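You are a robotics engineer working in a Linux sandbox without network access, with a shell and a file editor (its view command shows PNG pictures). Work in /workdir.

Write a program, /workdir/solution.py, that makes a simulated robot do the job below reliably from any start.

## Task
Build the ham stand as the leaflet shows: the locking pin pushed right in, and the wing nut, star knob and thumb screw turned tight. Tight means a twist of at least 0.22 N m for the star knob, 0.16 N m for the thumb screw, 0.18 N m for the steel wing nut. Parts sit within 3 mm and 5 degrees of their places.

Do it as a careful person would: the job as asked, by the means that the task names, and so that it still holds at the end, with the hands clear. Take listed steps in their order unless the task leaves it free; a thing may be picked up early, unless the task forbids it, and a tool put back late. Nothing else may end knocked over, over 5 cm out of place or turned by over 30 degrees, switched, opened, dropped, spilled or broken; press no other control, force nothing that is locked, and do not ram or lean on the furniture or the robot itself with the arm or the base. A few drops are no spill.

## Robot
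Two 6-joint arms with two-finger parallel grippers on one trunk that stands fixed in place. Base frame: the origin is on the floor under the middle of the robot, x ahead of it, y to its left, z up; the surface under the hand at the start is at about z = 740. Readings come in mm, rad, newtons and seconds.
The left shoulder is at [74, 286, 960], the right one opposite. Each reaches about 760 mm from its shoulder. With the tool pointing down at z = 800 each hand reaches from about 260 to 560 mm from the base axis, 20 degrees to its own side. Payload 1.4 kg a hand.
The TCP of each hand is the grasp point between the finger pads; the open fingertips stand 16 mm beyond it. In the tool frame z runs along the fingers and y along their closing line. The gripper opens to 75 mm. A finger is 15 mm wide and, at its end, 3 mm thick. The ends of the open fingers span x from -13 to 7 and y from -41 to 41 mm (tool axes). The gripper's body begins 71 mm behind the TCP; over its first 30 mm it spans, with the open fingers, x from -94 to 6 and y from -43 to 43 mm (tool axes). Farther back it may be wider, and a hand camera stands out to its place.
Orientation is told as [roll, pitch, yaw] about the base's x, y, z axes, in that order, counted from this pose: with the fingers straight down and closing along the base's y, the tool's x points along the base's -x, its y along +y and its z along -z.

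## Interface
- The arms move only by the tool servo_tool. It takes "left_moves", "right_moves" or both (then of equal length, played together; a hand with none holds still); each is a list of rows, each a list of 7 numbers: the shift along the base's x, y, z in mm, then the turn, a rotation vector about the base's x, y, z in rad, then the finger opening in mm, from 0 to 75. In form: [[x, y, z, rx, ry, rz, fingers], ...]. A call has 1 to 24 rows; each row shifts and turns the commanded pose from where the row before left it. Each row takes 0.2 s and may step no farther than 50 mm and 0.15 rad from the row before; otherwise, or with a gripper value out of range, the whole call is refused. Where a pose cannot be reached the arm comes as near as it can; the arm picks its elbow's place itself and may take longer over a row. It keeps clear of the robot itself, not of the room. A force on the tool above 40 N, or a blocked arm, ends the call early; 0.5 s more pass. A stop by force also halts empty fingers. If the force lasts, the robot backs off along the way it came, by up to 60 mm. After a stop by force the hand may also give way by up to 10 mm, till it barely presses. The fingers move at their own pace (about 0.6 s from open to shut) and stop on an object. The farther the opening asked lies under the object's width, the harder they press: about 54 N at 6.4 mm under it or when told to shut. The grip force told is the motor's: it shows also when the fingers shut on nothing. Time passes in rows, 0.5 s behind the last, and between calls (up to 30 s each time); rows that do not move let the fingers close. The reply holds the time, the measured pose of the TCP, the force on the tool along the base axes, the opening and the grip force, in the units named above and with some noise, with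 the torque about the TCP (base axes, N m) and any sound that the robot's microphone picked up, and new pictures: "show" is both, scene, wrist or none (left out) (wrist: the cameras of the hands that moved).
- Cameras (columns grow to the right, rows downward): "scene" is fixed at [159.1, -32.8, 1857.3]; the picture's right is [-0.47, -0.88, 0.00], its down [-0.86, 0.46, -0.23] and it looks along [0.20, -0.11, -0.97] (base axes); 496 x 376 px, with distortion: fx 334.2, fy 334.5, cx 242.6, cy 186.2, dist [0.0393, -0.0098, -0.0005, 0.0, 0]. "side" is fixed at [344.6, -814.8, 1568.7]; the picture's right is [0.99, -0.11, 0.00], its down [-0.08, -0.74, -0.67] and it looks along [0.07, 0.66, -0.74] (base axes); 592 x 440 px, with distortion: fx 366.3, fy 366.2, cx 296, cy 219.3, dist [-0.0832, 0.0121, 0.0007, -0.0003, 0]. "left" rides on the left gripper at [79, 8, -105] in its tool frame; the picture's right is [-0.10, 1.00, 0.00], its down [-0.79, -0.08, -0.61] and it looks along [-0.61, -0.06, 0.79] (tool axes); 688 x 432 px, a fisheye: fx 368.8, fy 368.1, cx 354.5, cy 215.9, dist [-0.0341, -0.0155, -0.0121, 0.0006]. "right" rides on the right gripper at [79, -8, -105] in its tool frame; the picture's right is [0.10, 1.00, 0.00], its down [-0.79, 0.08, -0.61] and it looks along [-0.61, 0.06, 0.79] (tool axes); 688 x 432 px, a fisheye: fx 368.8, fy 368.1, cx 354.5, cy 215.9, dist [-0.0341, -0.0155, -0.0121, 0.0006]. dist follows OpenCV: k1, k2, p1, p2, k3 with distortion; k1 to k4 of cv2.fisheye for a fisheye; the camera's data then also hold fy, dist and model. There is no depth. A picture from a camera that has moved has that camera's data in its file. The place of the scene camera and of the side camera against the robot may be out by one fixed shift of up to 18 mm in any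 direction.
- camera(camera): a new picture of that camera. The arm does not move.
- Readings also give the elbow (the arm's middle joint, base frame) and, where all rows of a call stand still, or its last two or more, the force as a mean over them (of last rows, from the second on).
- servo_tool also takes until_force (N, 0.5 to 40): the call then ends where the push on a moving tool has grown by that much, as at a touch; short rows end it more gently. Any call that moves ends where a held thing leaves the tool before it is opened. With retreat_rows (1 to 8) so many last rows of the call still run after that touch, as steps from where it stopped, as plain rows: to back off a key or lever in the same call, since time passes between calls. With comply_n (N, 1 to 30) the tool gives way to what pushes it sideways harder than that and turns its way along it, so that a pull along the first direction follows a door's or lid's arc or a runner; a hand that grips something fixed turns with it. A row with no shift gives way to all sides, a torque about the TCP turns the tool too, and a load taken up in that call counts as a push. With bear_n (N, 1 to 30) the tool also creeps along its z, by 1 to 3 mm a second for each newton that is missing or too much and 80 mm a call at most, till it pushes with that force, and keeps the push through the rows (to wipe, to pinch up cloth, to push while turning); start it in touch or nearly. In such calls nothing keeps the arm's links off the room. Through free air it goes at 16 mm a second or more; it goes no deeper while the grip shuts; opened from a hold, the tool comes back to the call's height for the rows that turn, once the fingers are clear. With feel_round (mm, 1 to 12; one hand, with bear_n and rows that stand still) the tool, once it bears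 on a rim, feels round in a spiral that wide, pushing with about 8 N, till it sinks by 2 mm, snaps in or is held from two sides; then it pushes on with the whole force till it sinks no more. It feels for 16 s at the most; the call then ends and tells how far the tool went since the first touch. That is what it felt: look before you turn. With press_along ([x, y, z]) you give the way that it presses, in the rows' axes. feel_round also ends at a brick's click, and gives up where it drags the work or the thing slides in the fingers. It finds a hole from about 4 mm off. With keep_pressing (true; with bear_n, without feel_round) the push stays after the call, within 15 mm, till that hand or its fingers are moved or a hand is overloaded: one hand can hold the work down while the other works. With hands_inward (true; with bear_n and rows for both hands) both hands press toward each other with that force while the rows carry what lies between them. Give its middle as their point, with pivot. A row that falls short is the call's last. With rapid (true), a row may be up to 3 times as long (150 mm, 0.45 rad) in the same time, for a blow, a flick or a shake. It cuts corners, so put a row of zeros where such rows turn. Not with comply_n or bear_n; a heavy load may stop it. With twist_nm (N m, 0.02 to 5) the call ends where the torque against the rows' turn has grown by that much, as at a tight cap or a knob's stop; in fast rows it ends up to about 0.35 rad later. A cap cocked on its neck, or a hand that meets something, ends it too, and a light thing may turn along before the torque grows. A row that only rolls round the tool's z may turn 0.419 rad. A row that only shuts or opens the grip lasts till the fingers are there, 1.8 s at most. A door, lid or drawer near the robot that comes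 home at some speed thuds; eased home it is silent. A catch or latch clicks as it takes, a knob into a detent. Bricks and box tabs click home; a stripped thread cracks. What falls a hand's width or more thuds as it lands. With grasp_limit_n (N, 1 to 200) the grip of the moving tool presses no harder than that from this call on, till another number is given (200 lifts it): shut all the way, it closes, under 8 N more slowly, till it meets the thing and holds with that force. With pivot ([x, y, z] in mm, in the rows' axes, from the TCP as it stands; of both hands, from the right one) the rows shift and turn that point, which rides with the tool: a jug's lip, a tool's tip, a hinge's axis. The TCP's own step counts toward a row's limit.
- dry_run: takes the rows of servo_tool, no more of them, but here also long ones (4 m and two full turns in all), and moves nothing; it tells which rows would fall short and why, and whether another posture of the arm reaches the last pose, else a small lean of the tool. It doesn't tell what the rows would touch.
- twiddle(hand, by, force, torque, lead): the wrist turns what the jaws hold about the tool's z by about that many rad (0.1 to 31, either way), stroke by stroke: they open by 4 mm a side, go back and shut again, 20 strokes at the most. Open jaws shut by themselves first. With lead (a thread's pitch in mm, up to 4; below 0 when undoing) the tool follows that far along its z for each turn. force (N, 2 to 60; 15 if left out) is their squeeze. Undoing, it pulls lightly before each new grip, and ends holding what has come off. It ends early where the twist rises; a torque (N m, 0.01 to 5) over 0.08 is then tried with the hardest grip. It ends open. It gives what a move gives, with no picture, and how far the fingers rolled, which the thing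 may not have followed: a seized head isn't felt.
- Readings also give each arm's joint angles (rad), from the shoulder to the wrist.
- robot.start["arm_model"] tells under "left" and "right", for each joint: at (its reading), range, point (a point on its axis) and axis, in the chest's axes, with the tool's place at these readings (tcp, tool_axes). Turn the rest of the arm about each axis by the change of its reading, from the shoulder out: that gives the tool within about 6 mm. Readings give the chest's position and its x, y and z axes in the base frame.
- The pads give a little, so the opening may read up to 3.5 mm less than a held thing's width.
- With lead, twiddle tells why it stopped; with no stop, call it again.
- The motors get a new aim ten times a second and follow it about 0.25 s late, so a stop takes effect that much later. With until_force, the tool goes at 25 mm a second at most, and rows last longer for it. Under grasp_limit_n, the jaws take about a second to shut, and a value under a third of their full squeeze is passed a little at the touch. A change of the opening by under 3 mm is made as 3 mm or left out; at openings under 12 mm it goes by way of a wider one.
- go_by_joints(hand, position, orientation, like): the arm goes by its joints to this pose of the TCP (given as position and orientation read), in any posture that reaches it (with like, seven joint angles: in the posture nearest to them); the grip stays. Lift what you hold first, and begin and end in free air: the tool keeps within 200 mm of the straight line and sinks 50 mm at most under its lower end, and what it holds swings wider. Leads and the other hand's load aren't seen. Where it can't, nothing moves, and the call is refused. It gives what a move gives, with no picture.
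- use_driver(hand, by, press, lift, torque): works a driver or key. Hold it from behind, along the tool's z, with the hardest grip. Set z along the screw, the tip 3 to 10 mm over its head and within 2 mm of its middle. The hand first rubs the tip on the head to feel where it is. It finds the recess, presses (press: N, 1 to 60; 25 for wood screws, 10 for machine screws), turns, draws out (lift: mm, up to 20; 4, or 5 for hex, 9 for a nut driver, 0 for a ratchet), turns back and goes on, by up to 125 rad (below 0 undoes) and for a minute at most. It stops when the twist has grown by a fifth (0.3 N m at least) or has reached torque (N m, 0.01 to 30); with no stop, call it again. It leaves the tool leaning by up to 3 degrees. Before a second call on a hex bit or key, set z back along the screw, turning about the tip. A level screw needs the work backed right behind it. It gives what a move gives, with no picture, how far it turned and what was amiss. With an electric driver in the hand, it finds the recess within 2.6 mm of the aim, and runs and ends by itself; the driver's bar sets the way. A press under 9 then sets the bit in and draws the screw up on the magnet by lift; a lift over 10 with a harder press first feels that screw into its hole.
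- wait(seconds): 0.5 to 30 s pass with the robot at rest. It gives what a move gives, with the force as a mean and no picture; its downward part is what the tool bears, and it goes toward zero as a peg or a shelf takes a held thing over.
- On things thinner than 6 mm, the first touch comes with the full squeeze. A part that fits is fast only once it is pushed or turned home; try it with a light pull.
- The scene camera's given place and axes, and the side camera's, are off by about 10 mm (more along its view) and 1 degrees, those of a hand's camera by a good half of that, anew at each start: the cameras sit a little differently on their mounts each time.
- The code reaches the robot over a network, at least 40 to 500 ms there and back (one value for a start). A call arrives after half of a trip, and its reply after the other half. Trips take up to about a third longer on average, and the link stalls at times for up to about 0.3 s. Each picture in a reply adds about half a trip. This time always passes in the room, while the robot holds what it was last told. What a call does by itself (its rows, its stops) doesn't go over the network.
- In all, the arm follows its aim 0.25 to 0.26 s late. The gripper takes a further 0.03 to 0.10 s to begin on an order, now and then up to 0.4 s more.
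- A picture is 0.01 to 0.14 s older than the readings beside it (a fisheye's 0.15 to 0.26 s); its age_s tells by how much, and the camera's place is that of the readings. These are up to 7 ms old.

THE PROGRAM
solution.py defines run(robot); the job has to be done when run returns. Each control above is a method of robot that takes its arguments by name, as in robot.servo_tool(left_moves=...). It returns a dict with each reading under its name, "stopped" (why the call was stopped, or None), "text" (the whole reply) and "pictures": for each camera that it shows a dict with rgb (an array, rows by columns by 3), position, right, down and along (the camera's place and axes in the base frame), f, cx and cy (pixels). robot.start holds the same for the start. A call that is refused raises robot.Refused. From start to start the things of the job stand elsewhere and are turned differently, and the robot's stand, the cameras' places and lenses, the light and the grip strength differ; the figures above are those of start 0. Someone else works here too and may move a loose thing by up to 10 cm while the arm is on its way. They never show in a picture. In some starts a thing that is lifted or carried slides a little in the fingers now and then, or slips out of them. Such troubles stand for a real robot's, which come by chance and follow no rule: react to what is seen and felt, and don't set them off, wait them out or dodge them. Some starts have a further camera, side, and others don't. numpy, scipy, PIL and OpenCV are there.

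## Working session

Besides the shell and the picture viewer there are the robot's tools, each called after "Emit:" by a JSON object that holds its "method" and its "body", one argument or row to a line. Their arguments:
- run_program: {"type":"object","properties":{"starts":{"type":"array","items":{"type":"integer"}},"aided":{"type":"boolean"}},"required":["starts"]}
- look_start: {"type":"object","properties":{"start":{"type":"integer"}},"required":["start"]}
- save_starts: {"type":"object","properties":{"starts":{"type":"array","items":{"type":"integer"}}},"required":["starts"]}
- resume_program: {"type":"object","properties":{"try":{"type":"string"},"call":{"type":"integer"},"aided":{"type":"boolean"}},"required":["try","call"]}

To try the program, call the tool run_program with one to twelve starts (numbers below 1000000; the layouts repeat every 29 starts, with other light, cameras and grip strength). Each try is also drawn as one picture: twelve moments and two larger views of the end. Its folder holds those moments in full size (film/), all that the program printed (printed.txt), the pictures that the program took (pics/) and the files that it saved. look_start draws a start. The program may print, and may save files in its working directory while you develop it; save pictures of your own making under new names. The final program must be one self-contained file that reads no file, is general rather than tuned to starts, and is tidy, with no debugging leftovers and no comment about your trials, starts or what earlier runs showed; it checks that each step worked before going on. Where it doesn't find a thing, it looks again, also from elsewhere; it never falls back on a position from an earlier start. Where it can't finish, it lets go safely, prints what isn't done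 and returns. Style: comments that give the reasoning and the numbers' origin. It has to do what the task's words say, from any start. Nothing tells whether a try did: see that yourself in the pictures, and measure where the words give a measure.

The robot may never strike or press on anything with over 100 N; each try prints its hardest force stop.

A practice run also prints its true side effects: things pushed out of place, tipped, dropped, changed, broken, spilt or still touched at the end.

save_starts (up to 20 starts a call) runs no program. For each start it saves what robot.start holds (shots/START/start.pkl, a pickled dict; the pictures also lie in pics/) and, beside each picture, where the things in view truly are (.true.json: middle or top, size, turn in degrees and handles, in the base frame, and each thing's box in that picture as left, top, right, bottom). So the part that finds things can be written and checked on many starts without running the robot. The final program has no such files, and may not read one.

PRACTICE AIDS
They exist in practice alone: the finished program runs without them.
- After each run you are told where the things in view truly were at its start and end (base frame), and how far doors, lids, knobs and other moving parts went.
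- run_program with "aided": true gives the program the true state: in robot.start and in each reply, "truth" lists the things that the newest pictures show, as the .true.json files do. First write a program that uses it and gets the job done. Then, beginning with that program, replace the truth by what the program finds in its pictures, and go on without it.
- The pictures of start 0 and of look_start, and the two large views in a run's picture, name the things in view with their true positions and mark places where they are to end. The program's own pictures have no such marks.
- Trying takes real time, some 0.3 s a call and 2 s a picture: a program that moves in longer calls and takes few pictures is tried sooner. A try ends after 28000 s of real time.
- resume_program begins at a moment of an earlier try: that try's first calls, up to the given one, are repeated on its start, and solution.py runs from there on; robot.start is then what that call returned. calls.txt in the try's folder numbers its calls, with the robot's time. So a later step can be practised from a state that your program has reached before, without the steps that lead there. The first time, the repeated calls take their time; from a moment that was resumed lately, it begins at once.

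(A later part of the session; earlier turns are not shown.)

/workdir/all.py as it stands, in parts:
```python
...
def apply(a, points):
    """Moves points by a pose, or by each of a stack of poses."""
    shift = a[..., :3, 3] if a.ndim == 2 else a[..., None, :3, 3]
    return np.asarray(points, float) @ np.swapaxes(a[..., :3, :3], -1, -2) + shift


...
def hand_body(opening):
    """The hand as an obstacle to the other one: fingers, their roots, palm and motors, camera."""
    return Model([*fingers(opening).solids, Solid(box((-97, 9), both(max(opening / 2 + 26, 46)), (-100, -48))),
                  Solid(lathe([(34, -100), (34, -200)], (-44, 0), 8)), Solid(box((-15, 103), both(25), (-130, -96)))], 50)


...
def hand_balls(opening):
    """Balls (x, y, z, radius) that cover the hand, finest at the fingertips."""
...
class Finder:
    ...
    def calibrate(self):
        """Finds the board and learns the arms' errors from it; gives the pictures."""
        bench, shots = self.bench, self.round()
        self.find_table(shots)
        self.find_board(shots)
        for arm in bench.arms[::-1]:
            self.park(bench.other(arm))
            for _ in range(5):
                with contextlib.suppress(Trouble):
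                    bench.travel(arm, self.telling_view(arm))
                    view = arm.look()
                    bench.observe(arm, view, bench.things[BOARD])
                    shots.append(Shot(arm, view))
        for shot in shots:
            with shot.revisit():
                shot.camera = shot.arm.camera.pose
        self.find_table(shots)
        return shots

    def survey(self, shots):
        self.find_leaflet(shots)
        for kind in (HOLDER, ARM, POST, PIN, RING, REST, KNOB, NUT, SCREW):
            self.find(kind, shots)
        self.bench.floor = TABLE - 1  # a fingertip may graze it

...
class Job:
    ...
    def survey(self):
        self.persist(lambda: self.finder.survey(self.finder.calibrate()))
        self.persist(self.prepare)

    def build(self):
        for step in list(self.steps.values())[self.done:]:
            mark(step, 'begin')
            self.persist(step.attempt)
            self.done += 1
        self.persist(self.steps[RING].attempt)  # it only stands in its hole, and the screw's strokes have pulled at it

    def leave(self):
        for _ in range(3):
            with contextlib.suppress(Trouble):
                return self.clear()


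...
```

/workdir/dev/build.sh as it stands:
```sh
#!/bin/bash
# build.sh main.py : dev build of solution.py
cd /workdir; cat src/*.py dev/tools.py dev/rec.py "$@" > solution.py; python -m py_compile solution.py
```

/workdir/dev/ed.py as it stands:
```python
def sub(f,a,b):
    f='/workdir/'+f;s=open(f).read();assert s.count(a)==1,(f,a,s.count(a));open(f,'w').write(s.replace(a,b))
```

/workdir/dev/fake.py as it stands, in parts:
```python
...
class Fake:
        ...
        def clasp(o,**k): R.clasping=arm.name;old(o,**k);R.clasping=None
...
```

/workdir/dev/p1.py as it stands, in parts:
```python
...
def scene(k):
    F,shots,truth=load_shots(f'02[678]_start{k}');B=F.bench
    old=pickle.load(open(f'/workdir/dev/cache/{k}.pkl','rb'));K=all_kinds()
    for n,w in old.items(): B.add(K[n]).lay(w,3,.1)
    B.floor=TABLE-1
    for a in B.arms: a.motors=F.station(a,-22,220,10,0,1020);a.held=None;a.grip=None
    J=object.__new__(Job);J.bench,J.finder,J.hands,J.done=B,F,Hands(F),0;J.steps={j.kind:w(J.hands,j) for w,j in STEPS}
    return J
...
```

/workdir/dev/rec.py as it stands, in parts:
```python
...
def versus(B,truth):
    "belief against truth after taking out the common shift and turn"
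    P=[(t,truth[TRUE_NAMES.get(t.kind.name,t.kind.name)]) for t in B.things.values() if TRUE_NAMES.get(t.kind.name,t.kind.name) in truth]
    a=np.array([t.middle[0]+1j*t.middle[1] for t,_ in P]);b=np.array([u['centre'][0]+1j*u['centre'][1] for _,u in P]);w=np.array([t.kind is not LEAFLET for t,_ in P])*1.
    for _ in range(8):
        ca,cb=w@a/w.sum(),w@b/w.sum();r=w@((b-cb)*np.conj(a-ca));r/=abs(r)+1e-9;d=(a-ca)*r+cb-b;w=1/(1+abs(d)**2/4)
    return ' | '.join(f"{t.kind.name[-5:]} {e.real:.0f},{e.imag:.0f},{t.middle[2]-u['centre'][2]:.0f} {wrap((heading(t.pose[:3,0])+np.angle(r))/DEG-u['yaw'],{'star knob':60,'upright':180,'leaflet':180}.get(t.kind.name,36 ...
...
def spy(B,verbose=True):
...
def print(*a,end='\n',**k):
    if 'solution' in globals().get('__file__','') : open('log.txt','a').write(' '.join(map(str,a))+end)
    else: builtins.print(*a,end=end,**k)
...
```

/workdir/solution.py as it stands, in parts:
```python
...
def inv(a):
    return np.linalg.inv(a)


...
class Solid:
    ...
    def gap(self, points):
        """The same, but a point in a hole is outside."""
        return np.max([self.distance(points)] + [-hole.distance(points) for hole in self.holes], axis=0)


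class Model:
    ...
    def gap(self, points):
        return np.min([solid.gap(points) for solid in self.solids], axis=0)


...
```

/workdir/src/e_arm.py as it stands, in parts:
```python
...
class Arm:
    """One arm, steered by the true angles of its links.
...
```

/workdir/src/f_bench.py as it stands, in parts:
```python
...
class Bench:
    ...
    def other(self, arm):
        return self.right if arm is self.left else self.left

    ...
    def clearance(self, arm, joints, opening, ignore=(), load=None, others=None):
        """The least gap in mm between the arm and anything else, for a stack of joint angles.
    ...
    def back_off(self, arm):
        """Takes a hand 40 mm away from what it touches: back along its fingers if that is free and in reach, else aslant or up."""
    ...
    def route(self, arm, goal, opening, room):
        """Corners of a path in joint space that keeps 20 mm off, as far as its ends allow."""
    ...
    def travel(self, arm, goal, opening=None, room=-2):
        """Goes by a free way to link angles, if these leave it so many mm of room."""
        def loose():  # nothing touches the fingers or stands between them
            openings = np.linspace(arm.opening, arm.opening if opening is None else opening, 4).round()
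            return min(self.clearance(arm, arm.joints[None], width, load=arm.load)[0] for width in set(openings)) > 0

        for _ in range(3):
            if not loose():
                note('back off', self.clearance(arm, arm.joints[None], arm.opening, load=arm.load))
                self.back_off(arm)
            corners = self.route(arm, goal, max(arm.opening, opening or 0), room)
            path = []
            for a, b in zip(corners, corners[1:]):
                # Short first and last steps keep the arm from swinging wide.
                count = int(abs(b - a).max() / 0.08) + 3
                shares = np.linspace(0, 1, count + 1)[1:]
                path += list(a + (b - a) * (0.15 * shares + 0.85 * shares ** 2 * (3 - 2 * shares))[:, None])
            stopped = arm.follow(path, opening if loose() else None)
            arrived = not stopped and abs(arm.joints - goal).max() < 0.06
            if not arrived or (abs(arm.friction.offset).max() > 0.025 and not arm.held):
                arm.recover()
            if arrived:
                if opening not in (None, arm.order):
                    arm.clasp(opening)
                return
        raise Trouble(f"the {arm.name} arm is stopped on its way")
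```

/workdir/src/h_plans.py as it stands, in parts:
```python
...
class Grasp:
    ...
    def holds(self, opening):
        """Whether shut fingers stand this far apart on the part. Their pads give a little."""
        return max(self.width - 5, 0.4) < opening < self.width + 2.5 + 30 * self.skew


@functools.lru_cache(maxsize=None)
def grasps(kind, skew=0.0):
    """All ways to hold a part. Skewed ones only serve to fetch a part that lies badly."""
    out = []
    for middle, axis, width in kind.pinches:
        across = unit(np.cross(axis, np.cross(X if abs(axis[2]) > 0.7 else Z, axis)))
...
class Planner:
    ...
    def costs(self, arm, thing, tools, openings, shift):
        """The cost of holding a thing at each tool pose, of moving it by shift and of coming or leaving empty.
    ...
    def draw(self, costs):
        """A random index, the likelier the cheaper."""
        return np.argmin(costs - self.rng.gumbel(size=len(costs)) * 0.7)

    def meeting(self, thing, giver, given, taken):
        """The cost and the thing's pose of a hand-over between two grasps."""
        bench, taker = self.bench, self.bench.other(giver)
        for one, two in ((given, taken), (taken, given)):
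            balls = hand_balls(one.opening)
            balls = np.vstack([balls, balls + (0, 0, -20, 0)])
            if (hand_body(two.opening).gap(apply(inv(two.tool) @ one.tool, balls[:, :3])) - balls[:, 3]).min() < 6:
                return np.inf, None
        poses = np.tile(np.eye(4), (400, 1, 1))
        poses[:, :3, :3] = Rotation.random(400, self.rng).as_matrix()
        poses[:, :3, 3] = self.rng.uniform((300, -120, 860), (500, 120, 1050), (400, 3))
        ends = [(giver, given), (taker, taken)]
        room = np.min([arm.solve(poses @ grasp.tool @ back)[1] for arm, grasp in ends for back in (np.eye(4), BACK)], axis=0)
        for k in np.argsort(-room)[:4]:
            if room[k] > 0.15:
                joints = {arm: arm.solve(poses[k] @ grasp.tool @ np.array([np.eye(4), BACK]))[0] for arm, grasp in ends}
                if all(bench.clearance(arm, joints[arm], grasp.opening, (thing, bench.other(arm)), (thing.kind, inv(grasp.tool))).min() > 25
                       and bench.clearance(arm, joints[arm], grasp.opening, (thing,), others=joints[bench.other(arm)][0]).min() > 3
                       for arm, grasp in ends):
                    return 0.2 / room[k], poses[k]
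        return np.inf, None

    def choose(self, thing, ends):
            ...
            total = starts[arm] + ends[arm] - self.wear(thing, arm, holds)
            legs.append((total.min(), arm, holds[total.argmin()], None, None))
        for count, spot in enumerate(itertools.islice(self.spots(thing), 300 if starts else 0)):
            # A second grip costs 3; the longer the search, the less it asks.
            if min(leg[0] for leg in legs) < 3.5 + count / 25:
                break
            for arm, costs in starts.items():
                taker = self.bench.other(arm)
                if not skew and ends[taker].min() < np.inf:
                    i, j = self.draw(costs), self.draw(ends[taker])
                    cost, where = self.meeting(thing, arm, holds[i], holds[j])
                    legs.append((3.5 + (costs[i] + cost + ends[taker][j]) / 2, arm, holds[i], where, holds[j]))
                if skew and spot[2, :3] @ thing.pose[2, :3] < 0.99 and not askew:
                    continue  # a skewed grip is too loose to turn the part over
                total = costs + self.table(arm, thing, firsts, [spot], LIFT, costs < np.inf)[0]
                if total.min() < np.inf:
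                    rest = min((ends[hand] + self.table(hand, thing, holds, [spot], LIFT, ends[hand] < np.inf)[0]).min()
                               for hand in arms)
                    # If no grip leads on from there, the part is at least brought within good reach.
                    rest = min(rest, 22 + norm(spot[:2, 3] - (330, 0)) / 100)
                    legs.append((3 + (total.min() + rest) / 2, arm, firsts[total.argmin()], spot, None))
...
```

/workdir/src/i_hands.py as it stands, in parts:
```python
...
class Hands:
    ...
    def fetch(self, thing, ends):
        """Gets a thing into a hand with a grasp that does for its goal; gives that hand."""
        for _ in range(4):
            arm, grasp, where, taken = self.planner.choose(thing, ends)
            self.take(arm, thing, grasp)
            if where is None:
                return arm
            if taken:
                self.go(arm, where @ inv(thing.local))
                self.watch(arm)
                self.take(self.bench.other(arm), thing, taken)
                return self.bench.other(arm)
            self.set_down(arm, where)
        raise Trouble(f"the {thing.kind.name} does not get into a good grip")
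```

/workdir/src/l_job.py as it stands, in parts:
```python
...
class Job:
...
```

```bash
cd /workdir; export OMP_NUM_THREADS=1; cat > /tmp/e1.py <<'EOF'
import sys; sys.path.insert(0,'/workdir/dev')
from ed import sub
sub('src/f_bench.py','''                self.back_off(arm)
            corners = self.route(''','''                self.back_off(arm)
            if opening is not None and opening < arm.opening - 3 and loose() and self.clearance(arm, goal[None], arm.opening)[0] < 10:
                arm.clasp(opening)
            corners = self.route(''')
sub('src/h_plans.py','''    def meeting(self, thing, giver, given, taken):
        """The cost and the thing's pose of a hand-over between two grasps."""
        bench, taker = self.bench, self.bench.other(giver)
        for one, two in ((given, taken), (taken, given)):
            balls = hand_balls(one.opening)
            balls = np.vstack([balls, balls + (0, 0, -20, 0)])
            if (hand_body(two.opening).gap(apply(inv(two.tool) @ one.tool, balls[:, :3])) - balls[:, 3]).min() < 6:
                return np.inf, None
        poses''','''    def meeting(self, thing, giver, given, taken):
        """The cost and the thing's pose of a hand-over between two grasps."""
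        bench, taker = self.bench, self.bench.other(giver)
        poses''')
sub('src/h_plans.py','''        return max(self.width - 5, 0.4) < opening < self.width + 2.5 + 30 * self.skew
''','''        return max(self.width - 5, 0.4) < opening < self.width + 2.5 + 30 * self.skew

    def spares(self, other):
        """Whether this hand can come and go while another holds the same part."""
        balls = hand_balls(self.opening)
        balls = np.vstack([balls, balls + (0, 0, -20, 0)])
        return (hand_body(other.opening).gap(apply(inv(other.tool) @ self.tool, balls[:, :3])) - balls[:, 3]).min() > 6
''')
sub('src/h_plans.py','''                if not skew and ends[taker].min() < np.inf:
                    i, j = self.draw(costs), self.draw(ends[taker])
                    cost, where = self.meeting(thing, arm, holds[i], holds[j])
                    legs.append((3.5 + (costs[i] + cost + ends[taker][j]) / 2, arm, holds[i], where, holds[j]))
''','''                for _ in range(30 if not skew and ends[taker].min() < np.inf else 0):
                    i, j = self.draw(costs), self.draw(ends[taker])
                    if holds[i].spares(holds[j]) and holds[j].spares(holds[i]):
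                        cost, where = self.meeting(thing, arm, holds[i], holds[j])
                        legs.append((3.5 + (costs[i] + cost + ends[taker][j]) / 2, arm, holds[i], where, holds[j]))
                        break
''')
sub('src/i_hands.py','for _ in range(4):\n            arm, grasp, where, taken','for _ in range(5):\n            arm, grasp, where, taken')
EOF
python /tmp/e1.py && cat dev/p1.py | head -40; time timeout 570 python dev/fake.py short 19 7 15 23
```

```text
# offline: prepare and swing choices on the surveyed layouts
from env import *
from multiprocessing import Pool
import io
def scene(k):
    F,shots,truth=load_shots(f'02[678]_start{k}');B=F.bench
    old=pickle.load(open(f'/workdir/dev/cache/{k}.pkl','rb'));K=all_kinds()
    for n,w in old.items(): B.add(K[n]).lay(w,3,.1)
    B.floor=TABLE-1
    for a in B.arms: a.motors=F.station(a,-22,220,10,0,1020);a.held=None;a.grip=None
    J=object.__new__(Job);J.bench,J.finder,J.hands,J.done=B,F,Hands(F),0;J.steps={j.kind:w(J.hands,j) for w,j in STEPS}
    return J
class Stop(Exception): pass
def one(k):
    global note
    J=scene(k);out=[];t0=time.process_time()
    note=lambda *a,**k: out.append(' '.join(map(str,a)).replace('prepare ','').replace('np.float64',''))
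    J.hands.bring_near=lambda t: out.append('NEAR')
    J.prepare();t1=time.process_time()
    for kind in (REST,NUT,POST): s=J.steps[kind];s.thing.parent,s.thing.local=s.host,s.joint.seat
    s=J.steps[PIN]
    def stop(*a): raise Stop
    J.finder.locate=stop;s.swing=lambda a: (out.append(f'SWING {a/DEG:.0f} {s.handle(a)[0]:.1f} {s.handle(a)[1].name}'),stop())
    try: s.bring()
    except Stop: pass
    return f'{k} {t1-t0:.0f}s {time.process_time()-t1:.0f}s '+' | '.join(o[-14:] if i<8 and len(o)<20 else o for i,o in enumerate(out))
if __name__=='__main__':
  with Pool(2) as p:
    for s in p.imap(one,[int(a) for a in sys.argv[1:]] or range(29)): print(s,flush=True)
== 19 216s calls 430 strokes 11
  spiked rest 0.7 left w 40 direct; wing nut 15.9 left w 36 spot; wing nut 16.0 left w 36 spot; wing nut 16.0 right w 36 spot; wing nut 6.0 left w 36 handover; upright 1.3 left w 30 direct; swing options [((inf), 0), ((11.6), 8), ((inf), -8), ((inf), -14)]; TROUBLE route < travel < go < close_on < close_on < swing < bring < fit < attempt < attempt < persist; A step has failed: the right arm finds no free way.; swing options [((inf), 0), ((11.6), 8), ((inf), -8), ((inf), -14)]; TROUBLE route < travel < go < close_on < close_on < swing < bring < fit < attempt < attempt < persist; A step has failed: the right arm finds no free way.; swing options [((inf), 0), ((11.6), 8), ((inf), -8), ((inf), -14)]; locking pin 5.0 left w 7.6 spot; locking pin 2.3 left w 7.6 direct;   push 33.8 11.1 [0. 0. 0.];   push 11.1 -12.1 [0. 0. 0.]; wooden arm 0.9 right w 40 direct; star knob 0.6 right w 37.6 direct; hoof ring 0.3 right w 22 direct; thumb screw 0.7 right w 34 direct; DONE
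== 7 100s calls 857 strokes 24
  spiked rest 1.9 right w 3 direct; wing nut 5.9 right w 36 handover; upright 0.3 left w 30 direct; swing options [((9.7), 0), ((11.3), 8), ((inf), -8), ((11.5), 14), ((inf), -14), ((11.8), 20)]; locking pin 5.0 left w 7.6 spot; locking pin 1.5 left w 7.6 direct;   push 34.3 7.7 [0. 0. 0.];   push 7.7 -17.8 [0. 0. 0.]; wooden arm 3.2 right w 40 direct; star knob 1.0 right w 37.6 direct; hoof ring 0.2 left w 22 direct; thumb screw 2.4 left w 34 direct; DONE
== 15 69s calls 415 strokes 14
  spiked rest 2.4 right w 3 direct; wing nut 7.4 left w 36 spot; wing nut 6.8 right w 36 direct; upright 3.3 left w 30 spot; upright 0.2 left w 30 direct; swing options [((inf), 0), ((inf), 8), ((inf), 14), ((11.9), 20)]; locking pin 1.3 left w 7.6 direct;   push 35.8 8.6 [0. 0. 0.];   push 8.6 -18.3 [0. 0. 0.]; wooden arm 5.6 right w 40 handover; star knob 1.0 left w 37.6 direct; hoof ring 0.3 left w 22 direct; thumb screw 2.8 left w 34 direct; DONE
== 23 87s calls 437 strokes 11
  spiked rest 0.4 left w 3 direct; wing nut 5.8 left w 36 handover; upright 0.1 left w 30 direct; swing options [((inf), 0), ((11.5), 8), ((11.6), 14), ((11.8), 20), ((12.1), 27), ((7.9), 34)]; locking pin 4.1 left w 7.6 spot; locking pin 0.9 left w 21.6 direct; wooden arm 4.4 right w 40 spot; wooden arm 1.2 left w 40 direct; star knob 3.7 right w 37.6 spot; star knob 0.4 left w 37.6 direct; hoof ring 0.2 left w 22 direct; thumb screw 4.8 left w 7.3 handover; DONE
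real	4m24.173s
user	7m54.640s
sys	0m1.205s
```

```bash
cd /workdir; for d in runs/065_start*; do echo $d $(tail -1 $d/log.txt); ls -l --time-style=full-iso $d/log.txt $d/ck_begin0.pkl | awk '{print $7}' | tr '\n' ' '; echo; done; df -h /workdir | tail -1; du -sh runs
```

```text
runs/065_start1 calls 1099 pics 0 real 2171 robot 1506 clock 3603.6
21:43:30.100086472 22:15:18.997806753 
runs/065_start10 calls 1108 pics 0 real 2048 robot 1524 clock 2624.4
21:43:42.928086472 22:13:41.364086472 
runs/065_start11 calls 2332 pics 0 real 3894 robot 2834 clock 6569.1
21:42:47.276086472 22:44:09.612086472 
runs/065_start13 calls 610 pics 0 real 1256 robot 809 clock 1507.2
21:42:51.296086472 21:59:46.628086472 
runs/065_start14 calls 2516 pics 0 real 3997 robot 2980 clock 6839.9
21:42:55.368086472 22:45:52.376086472 
runs/065_start16 calls 1083 pics 0 real 2241 robot 1453 clock 3360.2
21:43:02.600086472 22:16:11.074281516 
runs/065_start17 calls 3045 pics 0 real 5078 robot 3654 clock 9857.1
21:43:02.824086472 23:03:52.836086472 
runs/065_start20 calls 674 pics 0 real 1560 robot 987 clock 2385.1
21:43:42.776086472 22:05:27.426474704 
runs/065_start4 calls 1956 pics 0 real 3142 robot 2403 clock 4974.5
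21:43:06.860086472 22:31:12.844086472 
runs/065_start5 calls 1547 pics 0 real 2943 robot 2091 clock 4381.5
21:43:11.760086472 22:27:54.360086472 
/dev/vda        252G  6.5G   75G   8% /
4.7G	runs
```

```bash
cd /workdir; cat > dev/full.py <<'EOF'

class TimeUp(BaseException): pass
@guarded
def run(robot):
    global JOB
    Job.TRIES=4
    JOB=job=Job(robot);spy(job.bench,False)
    send=Arm.send
    def timed(*a,**k):
        if time.time()-robot.t0>4300: raise TimeUp
        return send(*a,**k)
    Arm.send=timed
    try:
        try:
            job.survey()
            if robot.truth: print(versus(job.bench,robot.truth))
            job.build();builtins.print('DONE');print('DONE')
        except Trouble as t: print('GIVING UP',t);builtins.print('GIVING UP',t)
        job.leave()
    except TimeUp: print('TIME UP');builtins.print('TIME UP')
EOF
dev/build.sh dev/full.py; cp -r src old/src_066
```

```text
(no output)
```

Emit:
{"method": "run_program", "body": {
  "starts": [31,36,37,40,43,44,46,48,51,30,39,34],
  "aided": true
}}

```text
start 31: the program ran to its end; ended at 899 s after 275 calls; force stops 0; side effects: none; picture: runs/066_start31/film.png
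truly, at the start (base frame, mm): stand board middle [384.0, -56.0, 772.0], turned -94.0 degrees; spiked rest middle [311.0, 329.0, 765.0], turned 131.0 degrees; upright middle [549.0, 389.0, 832.0], turned 27.0 degrees; locking pin middle [302.0, -347.0, 751.0], turned -161.0 degrees; wooden arm middle [442.0, -303.0, 750.0], turned 1.0 degrees; hoof ring middle [456.0, 262.0, 818.0], turned -91.0 degrees; steel wing nut middle [238.0, -30.0, 747.0], turned -108.0 degrees; star knob middle [498.0, -411.0, 751.0], turned 135.0 degrees; thumb screw middle [552.0, 264.0, 748.0], turned -160.0 degrees; pine holder middle [456.0, 267.0, 762.0], turned -91.0 degrees
truly, at the end (base frame, mm): stand board middle [384.0, -56.0, 772.0], turned -94.0 degrees; spiked rest middle [393.0, 59.0, 789.0], turned -95.0 degrees; upright middle [549.0, 389.0, 832.0], turned 27.0 degrees; locking pin middle [302.0, -347.0, 751.0], turned -161.0 degrees; wooden arm middle [442.0, -303.0, 750.0], turned 1.0 degrees; hoof ring middle [456.0, 262.0, 818.0], turned -91.0 degrees; steel wing nut middle [268.0, 75.0, 747.0], turned -158.0 degrees; star knob middle [498.0, -411.0, 751.0], turned 135.0 degrees; thumb screw middle [552.0, 264.0, 748.0], turned -160.0 degrees; pine holder middle [456.0, 267.0, 762.0], turned -91.0 degrees
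GIVING UP 4 attempts in a row have failed

start 36: the program ran to its end; ended at 1390 s after 553 calls; force stops 0; side effects: none; picture: runs/066_start36/film.png
truly, at the start (base frame, mm): stand board middle [478.0, -80.0, 772.0], turned 97.0 degrees; spiked rest middle [335.0, 394.0, 765.0], turned 117.0 degrees; upright middle [607.0, 240.0, 832.0], turned -83.0 degrees; locking pin middle [301.0, -239.0, 751.0], turned 152.0 degrees; wooden arm middle [364.0, -520.0, 750.0], turned -161.0 degrees; hoof ring middle [535.0, 260.0, 818.0], turned -90.0 degrees; steel wing nut middle [318.0, -50.0, 747.0], turned -105.0 degrees; star knob middle [484.0, -344.0, 751.0], turned -120.0 degrees; thumb screw middle [401.0, 215.0, 748.0], turned -169.0 degrees; pine holder middle [535.0, 265.0, 762.0], turned -90.0 degrees
truly, at the end (base frame, mm): stand board middle [479.0, -79.0, 772.0], turned 97.0 degrees; spiked rest middle [493.0, -192.0, 789.0], turned 98.0 degrees; upright middle [607.0, 240.0, 832.0], turned -83.0 degrees; locking pin middle [301.0, -239.0, 751.0], turned 152.0 degrees; wooden arm middle [364.0, -520.0, 750.0], turned -161.0 degrees; hoof ring middle [535.0, 260.0, 818.0], turned -90.0 degrees; steel wing nut middle [488.0, -146.0, 778.0], turned 47.0 degrees; star knob middle [484.0, -344.0, 751.0], turned -120.0 degrees; thumb screw middle [401.0, 215.0, 748.0], turned -169.0 degrees; pine holder middle [535.0, 265.0, 762.0], turned -90.0 degrees
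GIVING UP 4 attempts in a row have failed

start 37: the program ran to its end; ended at 527 s after 169 calls; force stops 0; side effects: none; picture: runs/066_start37/film.png
truly, at the start (base frame, mm): stand board middle [367.0, -169.0, 772.0], turned -91.0 degrees; spiked rest middle [293.0, 285.0, 765.0], turned 73.0 degrees; upright middle [620.0, 256.0, 832.0], turned -26.0 degrees; locking pin middle [231.0, -319.0, 751.0], turned -24.0 degrees; wooden arm middle [560.0, -487.0, 750.0], turned 170.0 degrees; hoof ring middle [461.0, 240.0, 818.0], turned -83.0 degrees; steel wing nut middle [310.0, 79.0, 747.0], turned -19.0 degrees; star knob middle [296.0, -451.0, 751.0], turned 2.0 degrees; thumb screw middle [567.0, 116.0, 748.0], turned -101.0 degrees; leaflet middle [607.0, -201.0, 873.0], turned -90.0 degrees; pine holder middle [460.0, 245.0, 762.0], turned -83.0 degrees
truly, at the end (base frame, mm): stand board middle [367.0, -169.0, 772.0], turned -91.0 degrees; spiked rest middle [368.0, -53.0, 789.0], turned -91.0 degrees; upright middle [620.0, 256.0, 832.0], turned -26.0 degrees; locking pin middle [231.0, -319.0, 751.0], turned -24.0 degrees; wooden arm middle [560.0, -487.0, 750.0], turned 170.0 degrees; hoof ring middle [461.0, 240.0, 818.0], turned -83.0 degrees; steel wing nut middle [432.0, -435.0, 747.0], turned -86.0 degrees; star knob middle [296.0, -451.0, 751.0], turned 2.0 degrees; thumb screw middle [567.0, 116.0, 748.0], turned -101.0 degrees; pine holder middle [460.0, 245.0, 762.0], turned -83.0 degrees; leaflet middle [607.0, -201.0, 873.0], turned -90.0 degrees
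GIVING UP 4 attempts in a row have failed

start 40: the program ran to its end; ended at 2522 s after 940 calls; force stops 0; side effects: none; picture: runs/066_start40/film.png
truly, at the start (base frame, mm): stand board middle [561.0, 24.0, 772.0], turned -90.0 degrees; spiked rest middle [453.0, 430.0, 765.0], turned 148.0 degrees; upright middle [385.0, 266.0, 832.0], turned 34.0 degrees; locking pin middle [383.0, -130.0, 751.0], turned 1.0 degrees; wooden arm middle [388.0, -223.0, 750.0], turned 4.0 degrees; hoof ring middle [639.0, 371.0, 818.0], turned -96.0 degrees; steel wing nut middle [327.0, 122.0, 747.0], turned 32.0 degrees; star knob middle [527.0, -292.0, 751.0], turned 36.0 degrees; thumb screw middle [428.0, 183.0, 748.0], turned 171.0 degrees; pine holder middle [640.0, 376.0, 762.0], turned -96.0 degrees
truly, at the end (base frame, mm): stand board middle [561.0, 24.0, 772.0], turned -90.0 degrees; spiked rest middle [562.0, 140.0, 789.0], turned -91.0 degrees; upright middle [560.0, -125.0, 857.0], turned 89.0 degrees; locking pin middle [541.0, -125.0, 784.0], turned -91.0 degrees; wooden arm middle [560.0, -85.0, 923.0], turned -91.0 degrees; hoof ring middle [639.0, 371.0, 818.0], turned -96.0 degrees; steel wing nut middle [561.0, 92.0, 778.0], turned 59.0 degrees; star knob middle [527.0, -292.0, 751.0], turned 36.0 degrees; thumb screw middle [428.0, 183.0, 748.0], turned 171.0 degrees; pine holder middle [640.0, 376.0, 762.0], turned -96.0 degrees
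GIVING UP 4 attempts in a row have failed

start 43: the program ran to its end; ended at 918 s after 271 calls; force stops 0; side effects: none; picture: runs/066_start43/film.png
truly, at the start (base frame, mm): stand board middle [520.0, -104.0, 772.0], turned -91.0 degrees; spiked rest middle [457.0, 343.0, 765.0], turned -161.0 degrees; upright middle [338.0, 257.0, 832.0], turned 153.0 degrees; locking pin middle [368.0, -237.0, 751.0], turned -91.0 degrees; wooden arm middle [508.0, -425.0, 750.0], turned -164.0 degrees; hoof ring middle [663.0, 278.0, 818.0], turned -56.0 degrees; steel wing nut middle [359.0, 63.0, 747.0], turned -102.0 degrees; star knob middle [380.0, -427.0, 751.0], turned 45.0 degrees; thumb screw middle [352.0, 133.0, 748.0], turned 170.0 degrees
truly, at the end (base frame, mm): stand board middle [520.0, -104.0, 772.0], turned -91.0 degrees; spiked rest middle [522.0, 10.0, 789.0], turned -91.0 degrees; upright middle [338.0, 257.0, 832.0], turned 153.0 degrees; locking pin middle [368.0, -237.0, 751.0], turned -91.0 degrees; wooden arm middle [508.0, -425.0, 750.0], turned -164.0 degrees; hoof ring middle [663.0, 278.0, 818.0], turned -56.0 degrees; steel wing nut middle [360.0, -184.0, 747.0], turned 12.0 degrees; star knob middle [380.0, -427.0, 751.0], turned 45.0 degrees; thumb screw middle [352.0, 133.0, 748.0], turned 170.0 degrees
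GIVING UP 4 attempts in a row have failed

start 44: the program ran to its end; ended at 4182 s after 1701 calls; force stops 0; side effects: none; picture: runs/066_start44/film.png
truly, at the start (base frame, mm): stand board middle [586.0, -65.0, 772.0], turned 88.0 degrees; spiked rest middle [375.0, 326.0, 765.0], turned 100.0 degrees; upright middle [637.0, 393.0, 832.0], turned -179.0 degrees; locking pin middle [384.0, -188.0, 751.0], turned 95.0 degrees; wooden arm middle [555.0, -343.0, 750.0], turned 13.0 degrees; hoof ring middle [536.0, 294.0, 818.0], turned -94.0 degrees; steel wing nut middle [449.0, 43.0, 747.0], turned 37.0 degrees; star knob middle [374.0, -280.0, 751.0], turned -175.0 degrees; thumb screw middle [378.0, -45.0, 748.0], turned 130.0 degrees; pine holder middle [536.0, 299.0, 762.0], turned -94.0 degrees
truly, at the end (base frame, mm): stand board middle [564.0, -60.0, 772.0], turned 95.0 degrees; spiked rest middle [574.0, -174.0, 789.0], turned 95.0 degrees; upright middle [552.0, 88.0, 857.0], turned -85.0 degrees; locking pin middle [570.0, 90.0, 784.0], turned 93.0 degrees; wooden arm middle [555.0, 47.0, 923.0], turned 93.0 degrees; hoof ring middle [558.0, 6.0, 966.0], turned -88.0 degrees; steel wing nut middle [570.0, -128.0, 778.0], turned 74.0 degrees; star knob middle [553.0, 86.0, 946.0], turned -135.0 degrees; thumb screw middle [559.0, 5.0, 1013.0], turned 97.0 degrees; pine holder middle [536.0, 300.0, 762.0], turned -94.0 degrees
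DONE

start 46: the program ran to its end; ended at 4068 s after 1603 calls; force stops 0; side effects: none; picture: runs/066_start46/film.png
truly, at the start (base frame, mm): stand board middle [508.0, -23.0, 772.0], turned -92.0 degrees; spiked rest middle [325.0, 320.0, 765.0], turned 85.0 degrees; upright middle [599.0, 254.0, 832.0], turned -77.0 degrees; locking pin middle [296.0, -251.0, 751.0], turned 154.0 degrees; wooden arm middle [604.0, -312.0, 750.0], turned 79.0 degrees; hoof ring middle [509.0, 328.0, 818.0], turned -88.0 degrees; steel wing nut middle [357.0, 91.0, 747.0], turned 173.0 degrees; star knob middle [464.0, -340.0, 751.0], turned 90.0 degrees; thumb screw middle [313.0, 167.0, 748.0], turned 66.0 degrees; pine holder middle [509.0, 333.0, 762.0], turned -88.0 degrees
truly, at the end (base frame, mm): stand board middle [508.0, -22.0, 772.0], turned -92.0 degrees; spiked rest middle [511.0, 92.0, 789.0], turned -92.0 degrees; upright middle [504.0, -171.0, 857.0], turned -92.0 degrees; locking pin middle [484.0, -172.0, 784.0], turned -90.0 degrees; wooden arm middle [508.0, -130.0, 924.0], turned -93.0 degrees; hoof ring middle [511.0, -89.0, 966.0], turned -96.0 degrees; steel wing nut middle [510.0, 46.0, 778.0], turned 57.0 degrees; star knob middle [506.0, -169.0, 946.0], turned 43.0 degrees; thumb screw middle [512.0, -88.0, 1013.0], turned -101.0 degrees; pine holder middle [509.0, 333.0, 762.0], turned -88.0 degrees
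DONE

start 48: the program ran to its end; ended at 1041 s after 345 calls; force stops 0; side effects: none; picture: runs/066_start48/film.png
truly, at the start (base frame, mm): stand board middle [337.0, -146.0, 772.0], turned -94.0 degrees; spiked rest middle [267.0, 179.0, 765.0], turned -13.0 degrees; upright middle [561.0, 379.0, 832.0], turned 75.0 degrees; locking pin middle [182.0, -344.0, 751.0], turned -19.0 degrees; wooden arm middle [443.0, -493.0, 750.0], turned -51.0 degrees; hoof ring middle [457.0, 204.0, 818.0], turned -62.0 degrees; steel wing nut middle [192.0, -62.0, 747.0], turned 74.0 degrees; star knob middle [288.0, -406.0, 751.0], turned -29.0 degrees; thumb screw middle [517.0, 185.0, 779.0], turned -63.0 degrees; leaflet middle [576.0, -154.0, 873.0], turned -86.0 degrees; pine holder middle [454.0, 209.0, 762.0], turned -62.0 degrees
truly, at the end (base frame, mm): stand board middle [337.0, -146.0, 772.0], turned -94.0 degrees; spiked rest middle [346.0, -31.0, 789.0], turned -94.0 degrees; upright middle [561.0, 379.0, 832.0], turned 75.0 degrees; locking pin middle [182.0, -344.0, 751.0], turned -19.0 degrees; wooden arm middle [443.0, -493.0, 750.0], turned -51.0 degrees; hoof ring middle [457.0, 204.0, 818.0], turned -62.0 degrees; steel wing nut middle [329.0, -457.0, 747.0], turned -57.0 degrees; star knob middle [288.0, -406.0, 751.0], turned -29.0 degrees; thumb screw middle [517.0, 185.0, 779.0], turned -63.0 degrees; pine holder middle [454.0, 209.0, 762.0], turned -62.0 degrees; leaflet middle [576.0, -154.0, 873.0], turned -86.0 degrees
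GIVING UP 4 attempts in a row have failed

start 51: the program ran to its end; ended at 3997 s after 1459 calls; force stops 0; side effects: none; picture: runs/066_start51/film.png
truly, at the start (base frame, mm): stand board middle [427.0, -17.0, 772.0], turned 92.0 degrees; spiked rest middle [356.0, 316.0, 765.0], turned 95.0 degrees; upright middle [608.0, 82.0, 832.0], turned -35.0 degrees; locking pin middle [272.0, -278.0, 751.0], turned 148.0 degrees; wooden arm middle [598.0, -362.0, 750.0], turned 159.0 degrees; hoof ring middle [592.0, 263.0, 818.0], turned -85.0 degrees; steel wing nut middle [294.0, -6.0, 747.0], turned 116.0 degrees; star knob middle [362.0, -293.0, 751.0], turned -83.0 degrees; thumb screw middle [482.0, 307.0, 748.0], turned 177.0 degrees; pine holder middle [591.0, 268.0, 762.0], turned -85.0 degrees
truly, at the end (base frame, mm): stand board middle [428.0, -17.0, 772.0], turned 92.0 degrees; spiked rest middle [433.0, -132.0, 789.0], turned 92.0 degrees; upright middle [421.0, 132.0, 857.0], turned -88.0 degrees; locking pin middle [440.0, 134.0, 784.0], turned 87.0 degrees; wooden arm middle [422.0, 90.0, 923.0], turned 91.0 degrees; hoof ring middle [423.0, 50.0, 966.0], turned -91.0 degrees; steel wing nut middle [431.0, -85.0, 778.0], turned 34.0 degrees; star knob middle [421.0, 130.0, 946.0], turned -72.0 degrees; thumb screw middle [423.0, 49.0, 1013.0], turned 98.0 degrees; pine holder middle [591.0, 268.0, 762.0], turned -85.0 degrees
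DONE

start 30: the program ran to its end; ended at 1411 s after 448 calls; force stops 0; side effects: none; picture: runs/066_start30/film.png
truly, at the start (base frame, mm): stand board middle [565.0, -37.0, 772.0], turned -84.0 degrees; spiked rest middle [446.0, 319.0, 765.0], turned 180.0 degrees; upright middle [607.0, 456.0, 832.0], turned 177.0 degrees; locking pin middle [401.0, -278.0, 751.0], turned 104.0 degrees; wooden arm middle [532.0, -366.0, 750.0], turned 179.0 degrees; hoof ring middle [631.0, 286.0, 818.0], turned -109.0 degrees; steel wing nut middle [373.0, -13.0, 747.0], turned -46.0 degrees; star knob middle [489.0, -432.0, 751.0], turned -95.0 degrees; thumb screw middle [403.0, 143.0, 748.0], turned -71.0 degrees; pine holder middle [633.0, 290.0, 762.0], turned -109.0 degrees
truly, at the end (base frame, mm): stand board middle [565.0, -37.0, 772.0], turned -84.0 degrees; spiked rest middle [553.0, 78.0, 789.0], turned -84.0 degrees; upright middle [607.0, 456.0, 832.0], turned 177.0 degrees; locking pin middle [401.0, -278.0, 751.0], turned 104.0 degrees; wooden arm middle [532.0, -366.0, 750.0], turned 179.0 degrees; hoof ring middle [631.0, 286.0, 818.0], turned -109.0 degrees; steel wing nut middle [572.0, 6.0, 771.0], turned 109.0 degrees; star knob middle [489.0, -432.0, 751.0], turned -95.0 degrees; thumb screw middle [403.0, 143.0, 748.0], turned -71.0 degrees; pine holder middle [633.0, 290.0, 762.0], turned -109.0 degrees
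GIVING UP 4 attempts in a row have failed

start 39: the program ran to its end; ended at 3633 s after 1430 calls; force stops 0; side effects: none; picture: runs/066_start39/film.png
truly, at the start (base frame, mm): stand board middle [538.0, -127.0, 772.0], turned -92.0 degrees; spiked rest middle [384.0, 304.0, 765.0], turned 82.0 degrees; upright middle [758.0, 255.0, 832.0], turned -143.0 degrees; locking pin middle [354.0, -376.0, 751.0], turned 123.0 degrees; wooden arm middle [379.0, -525.0, 750.0], turned -166.0 degrees; hoof ring middle [523.0, 255.0, 818.0], turned -92.0 degrees; steel wing nut middle [397.0, 15.0, 747.0], turned 37.0 degrees; star knob middle [590.0, -405.0, 751.0], turned 105.0 degrees; thumb screw middle [647.0, 149.0, 748.0], turned 27.0 degrees; pine holder middle [523.0, 260.0, 762.0], turned -92.0 degrees
truly, at the end (base frame, mm): stand board middle [539.0, -128.0, 772.0], turned -93.0 degrees; spiked rest middle [545.0, -12.0, 789.0], turned -93.0 degrees; upright middle [532.0, -276.0, 857.0], turned 87.0 degrees; locking pin middle [513.0, -276.0, 784.0], turned -95.0 degrees; wooden arm middle [535.0, -235.0, 923.0], turned -94.0 degrees; hoof ring middle [538.0, -194.0, 966.0], turned 87.0 degrees; steel wing nut middle [543.0, -60.0, 778.0], turned 68.0 degrees; star knob middle [532.0, -274.0, 946.0], turned 101.0 degrees; thumb screw middle [647.0, 149.0, 748.0], turned 27.0 degrees; pine holder middle [523.0, 260.0, 762.0], turned -92.0 degrees
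GIVING UP 4 attempts in a row have failed

start 34: the program ran to its end; ended at 740 s after 238 calls; force stops 0; side effects: none; picture: runs/066_start34/film.png
truly, at the start (base frame, mm): stand board middle [485.0, -23.0, 772.0], turned -89.0 degrees; spiked rest middle [386.0, 291.0, 765.0], turned -92.0 degrees; upright middle [320.0, 187.0, 832.0], turned 106.0 degrees; locking pin middle [363.0, -138.0, 751.0], turned 174.0 degrees; wooden arm middle [510.0, -329.0, 750.0], turned 177.0 degrees; hoof ring middle [533.0, 355.0, 818.0], turned -85.0 degrees; steel wing nut middle [334.0, -4.0, 747.0], turned -168.0 degrees; star knob middle [385.0, -298.0, 751.0], turned 74.0 degrees; thumb screw middle [629.0, 114.0, 748.0], turned 134.0 degrees; pine holder middle [533.0, 360.0, 762.0], turned -85.0 degrees
truly, at the end (base frame, mm): stand board middle [485.0, -23.0, 772.0], turned -89.0 degrees; spiked rest middle [482.0, 92.0, 789.0], turned -89.0 degrees; upright middle [320.0, 187.0, 832.0], turned 106.0 degrees; locking pin middle [365.0, -138.0, 749.0], turned 178.0 degrees; wooden arm middle [510.0, -329.0, 750.0], turned 177.0 degrees; hoof ring middle [533.0, 355.0, 818.0], turned -85.0 degrees; steel wing nut middle [377.0, -166.0, 748.0], turned 4.0 degrees; star knob middle [385.0, -298.0, 751.0], turned 74.0 degrees; thumb screw middle [629.0, 114.0, 748.0], turned 134.0 degrees; pine holder middle [533.0, 360.0, 762.0], turned -85.0 degrees
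GIVING UP 4 attempts in a row have failed
```

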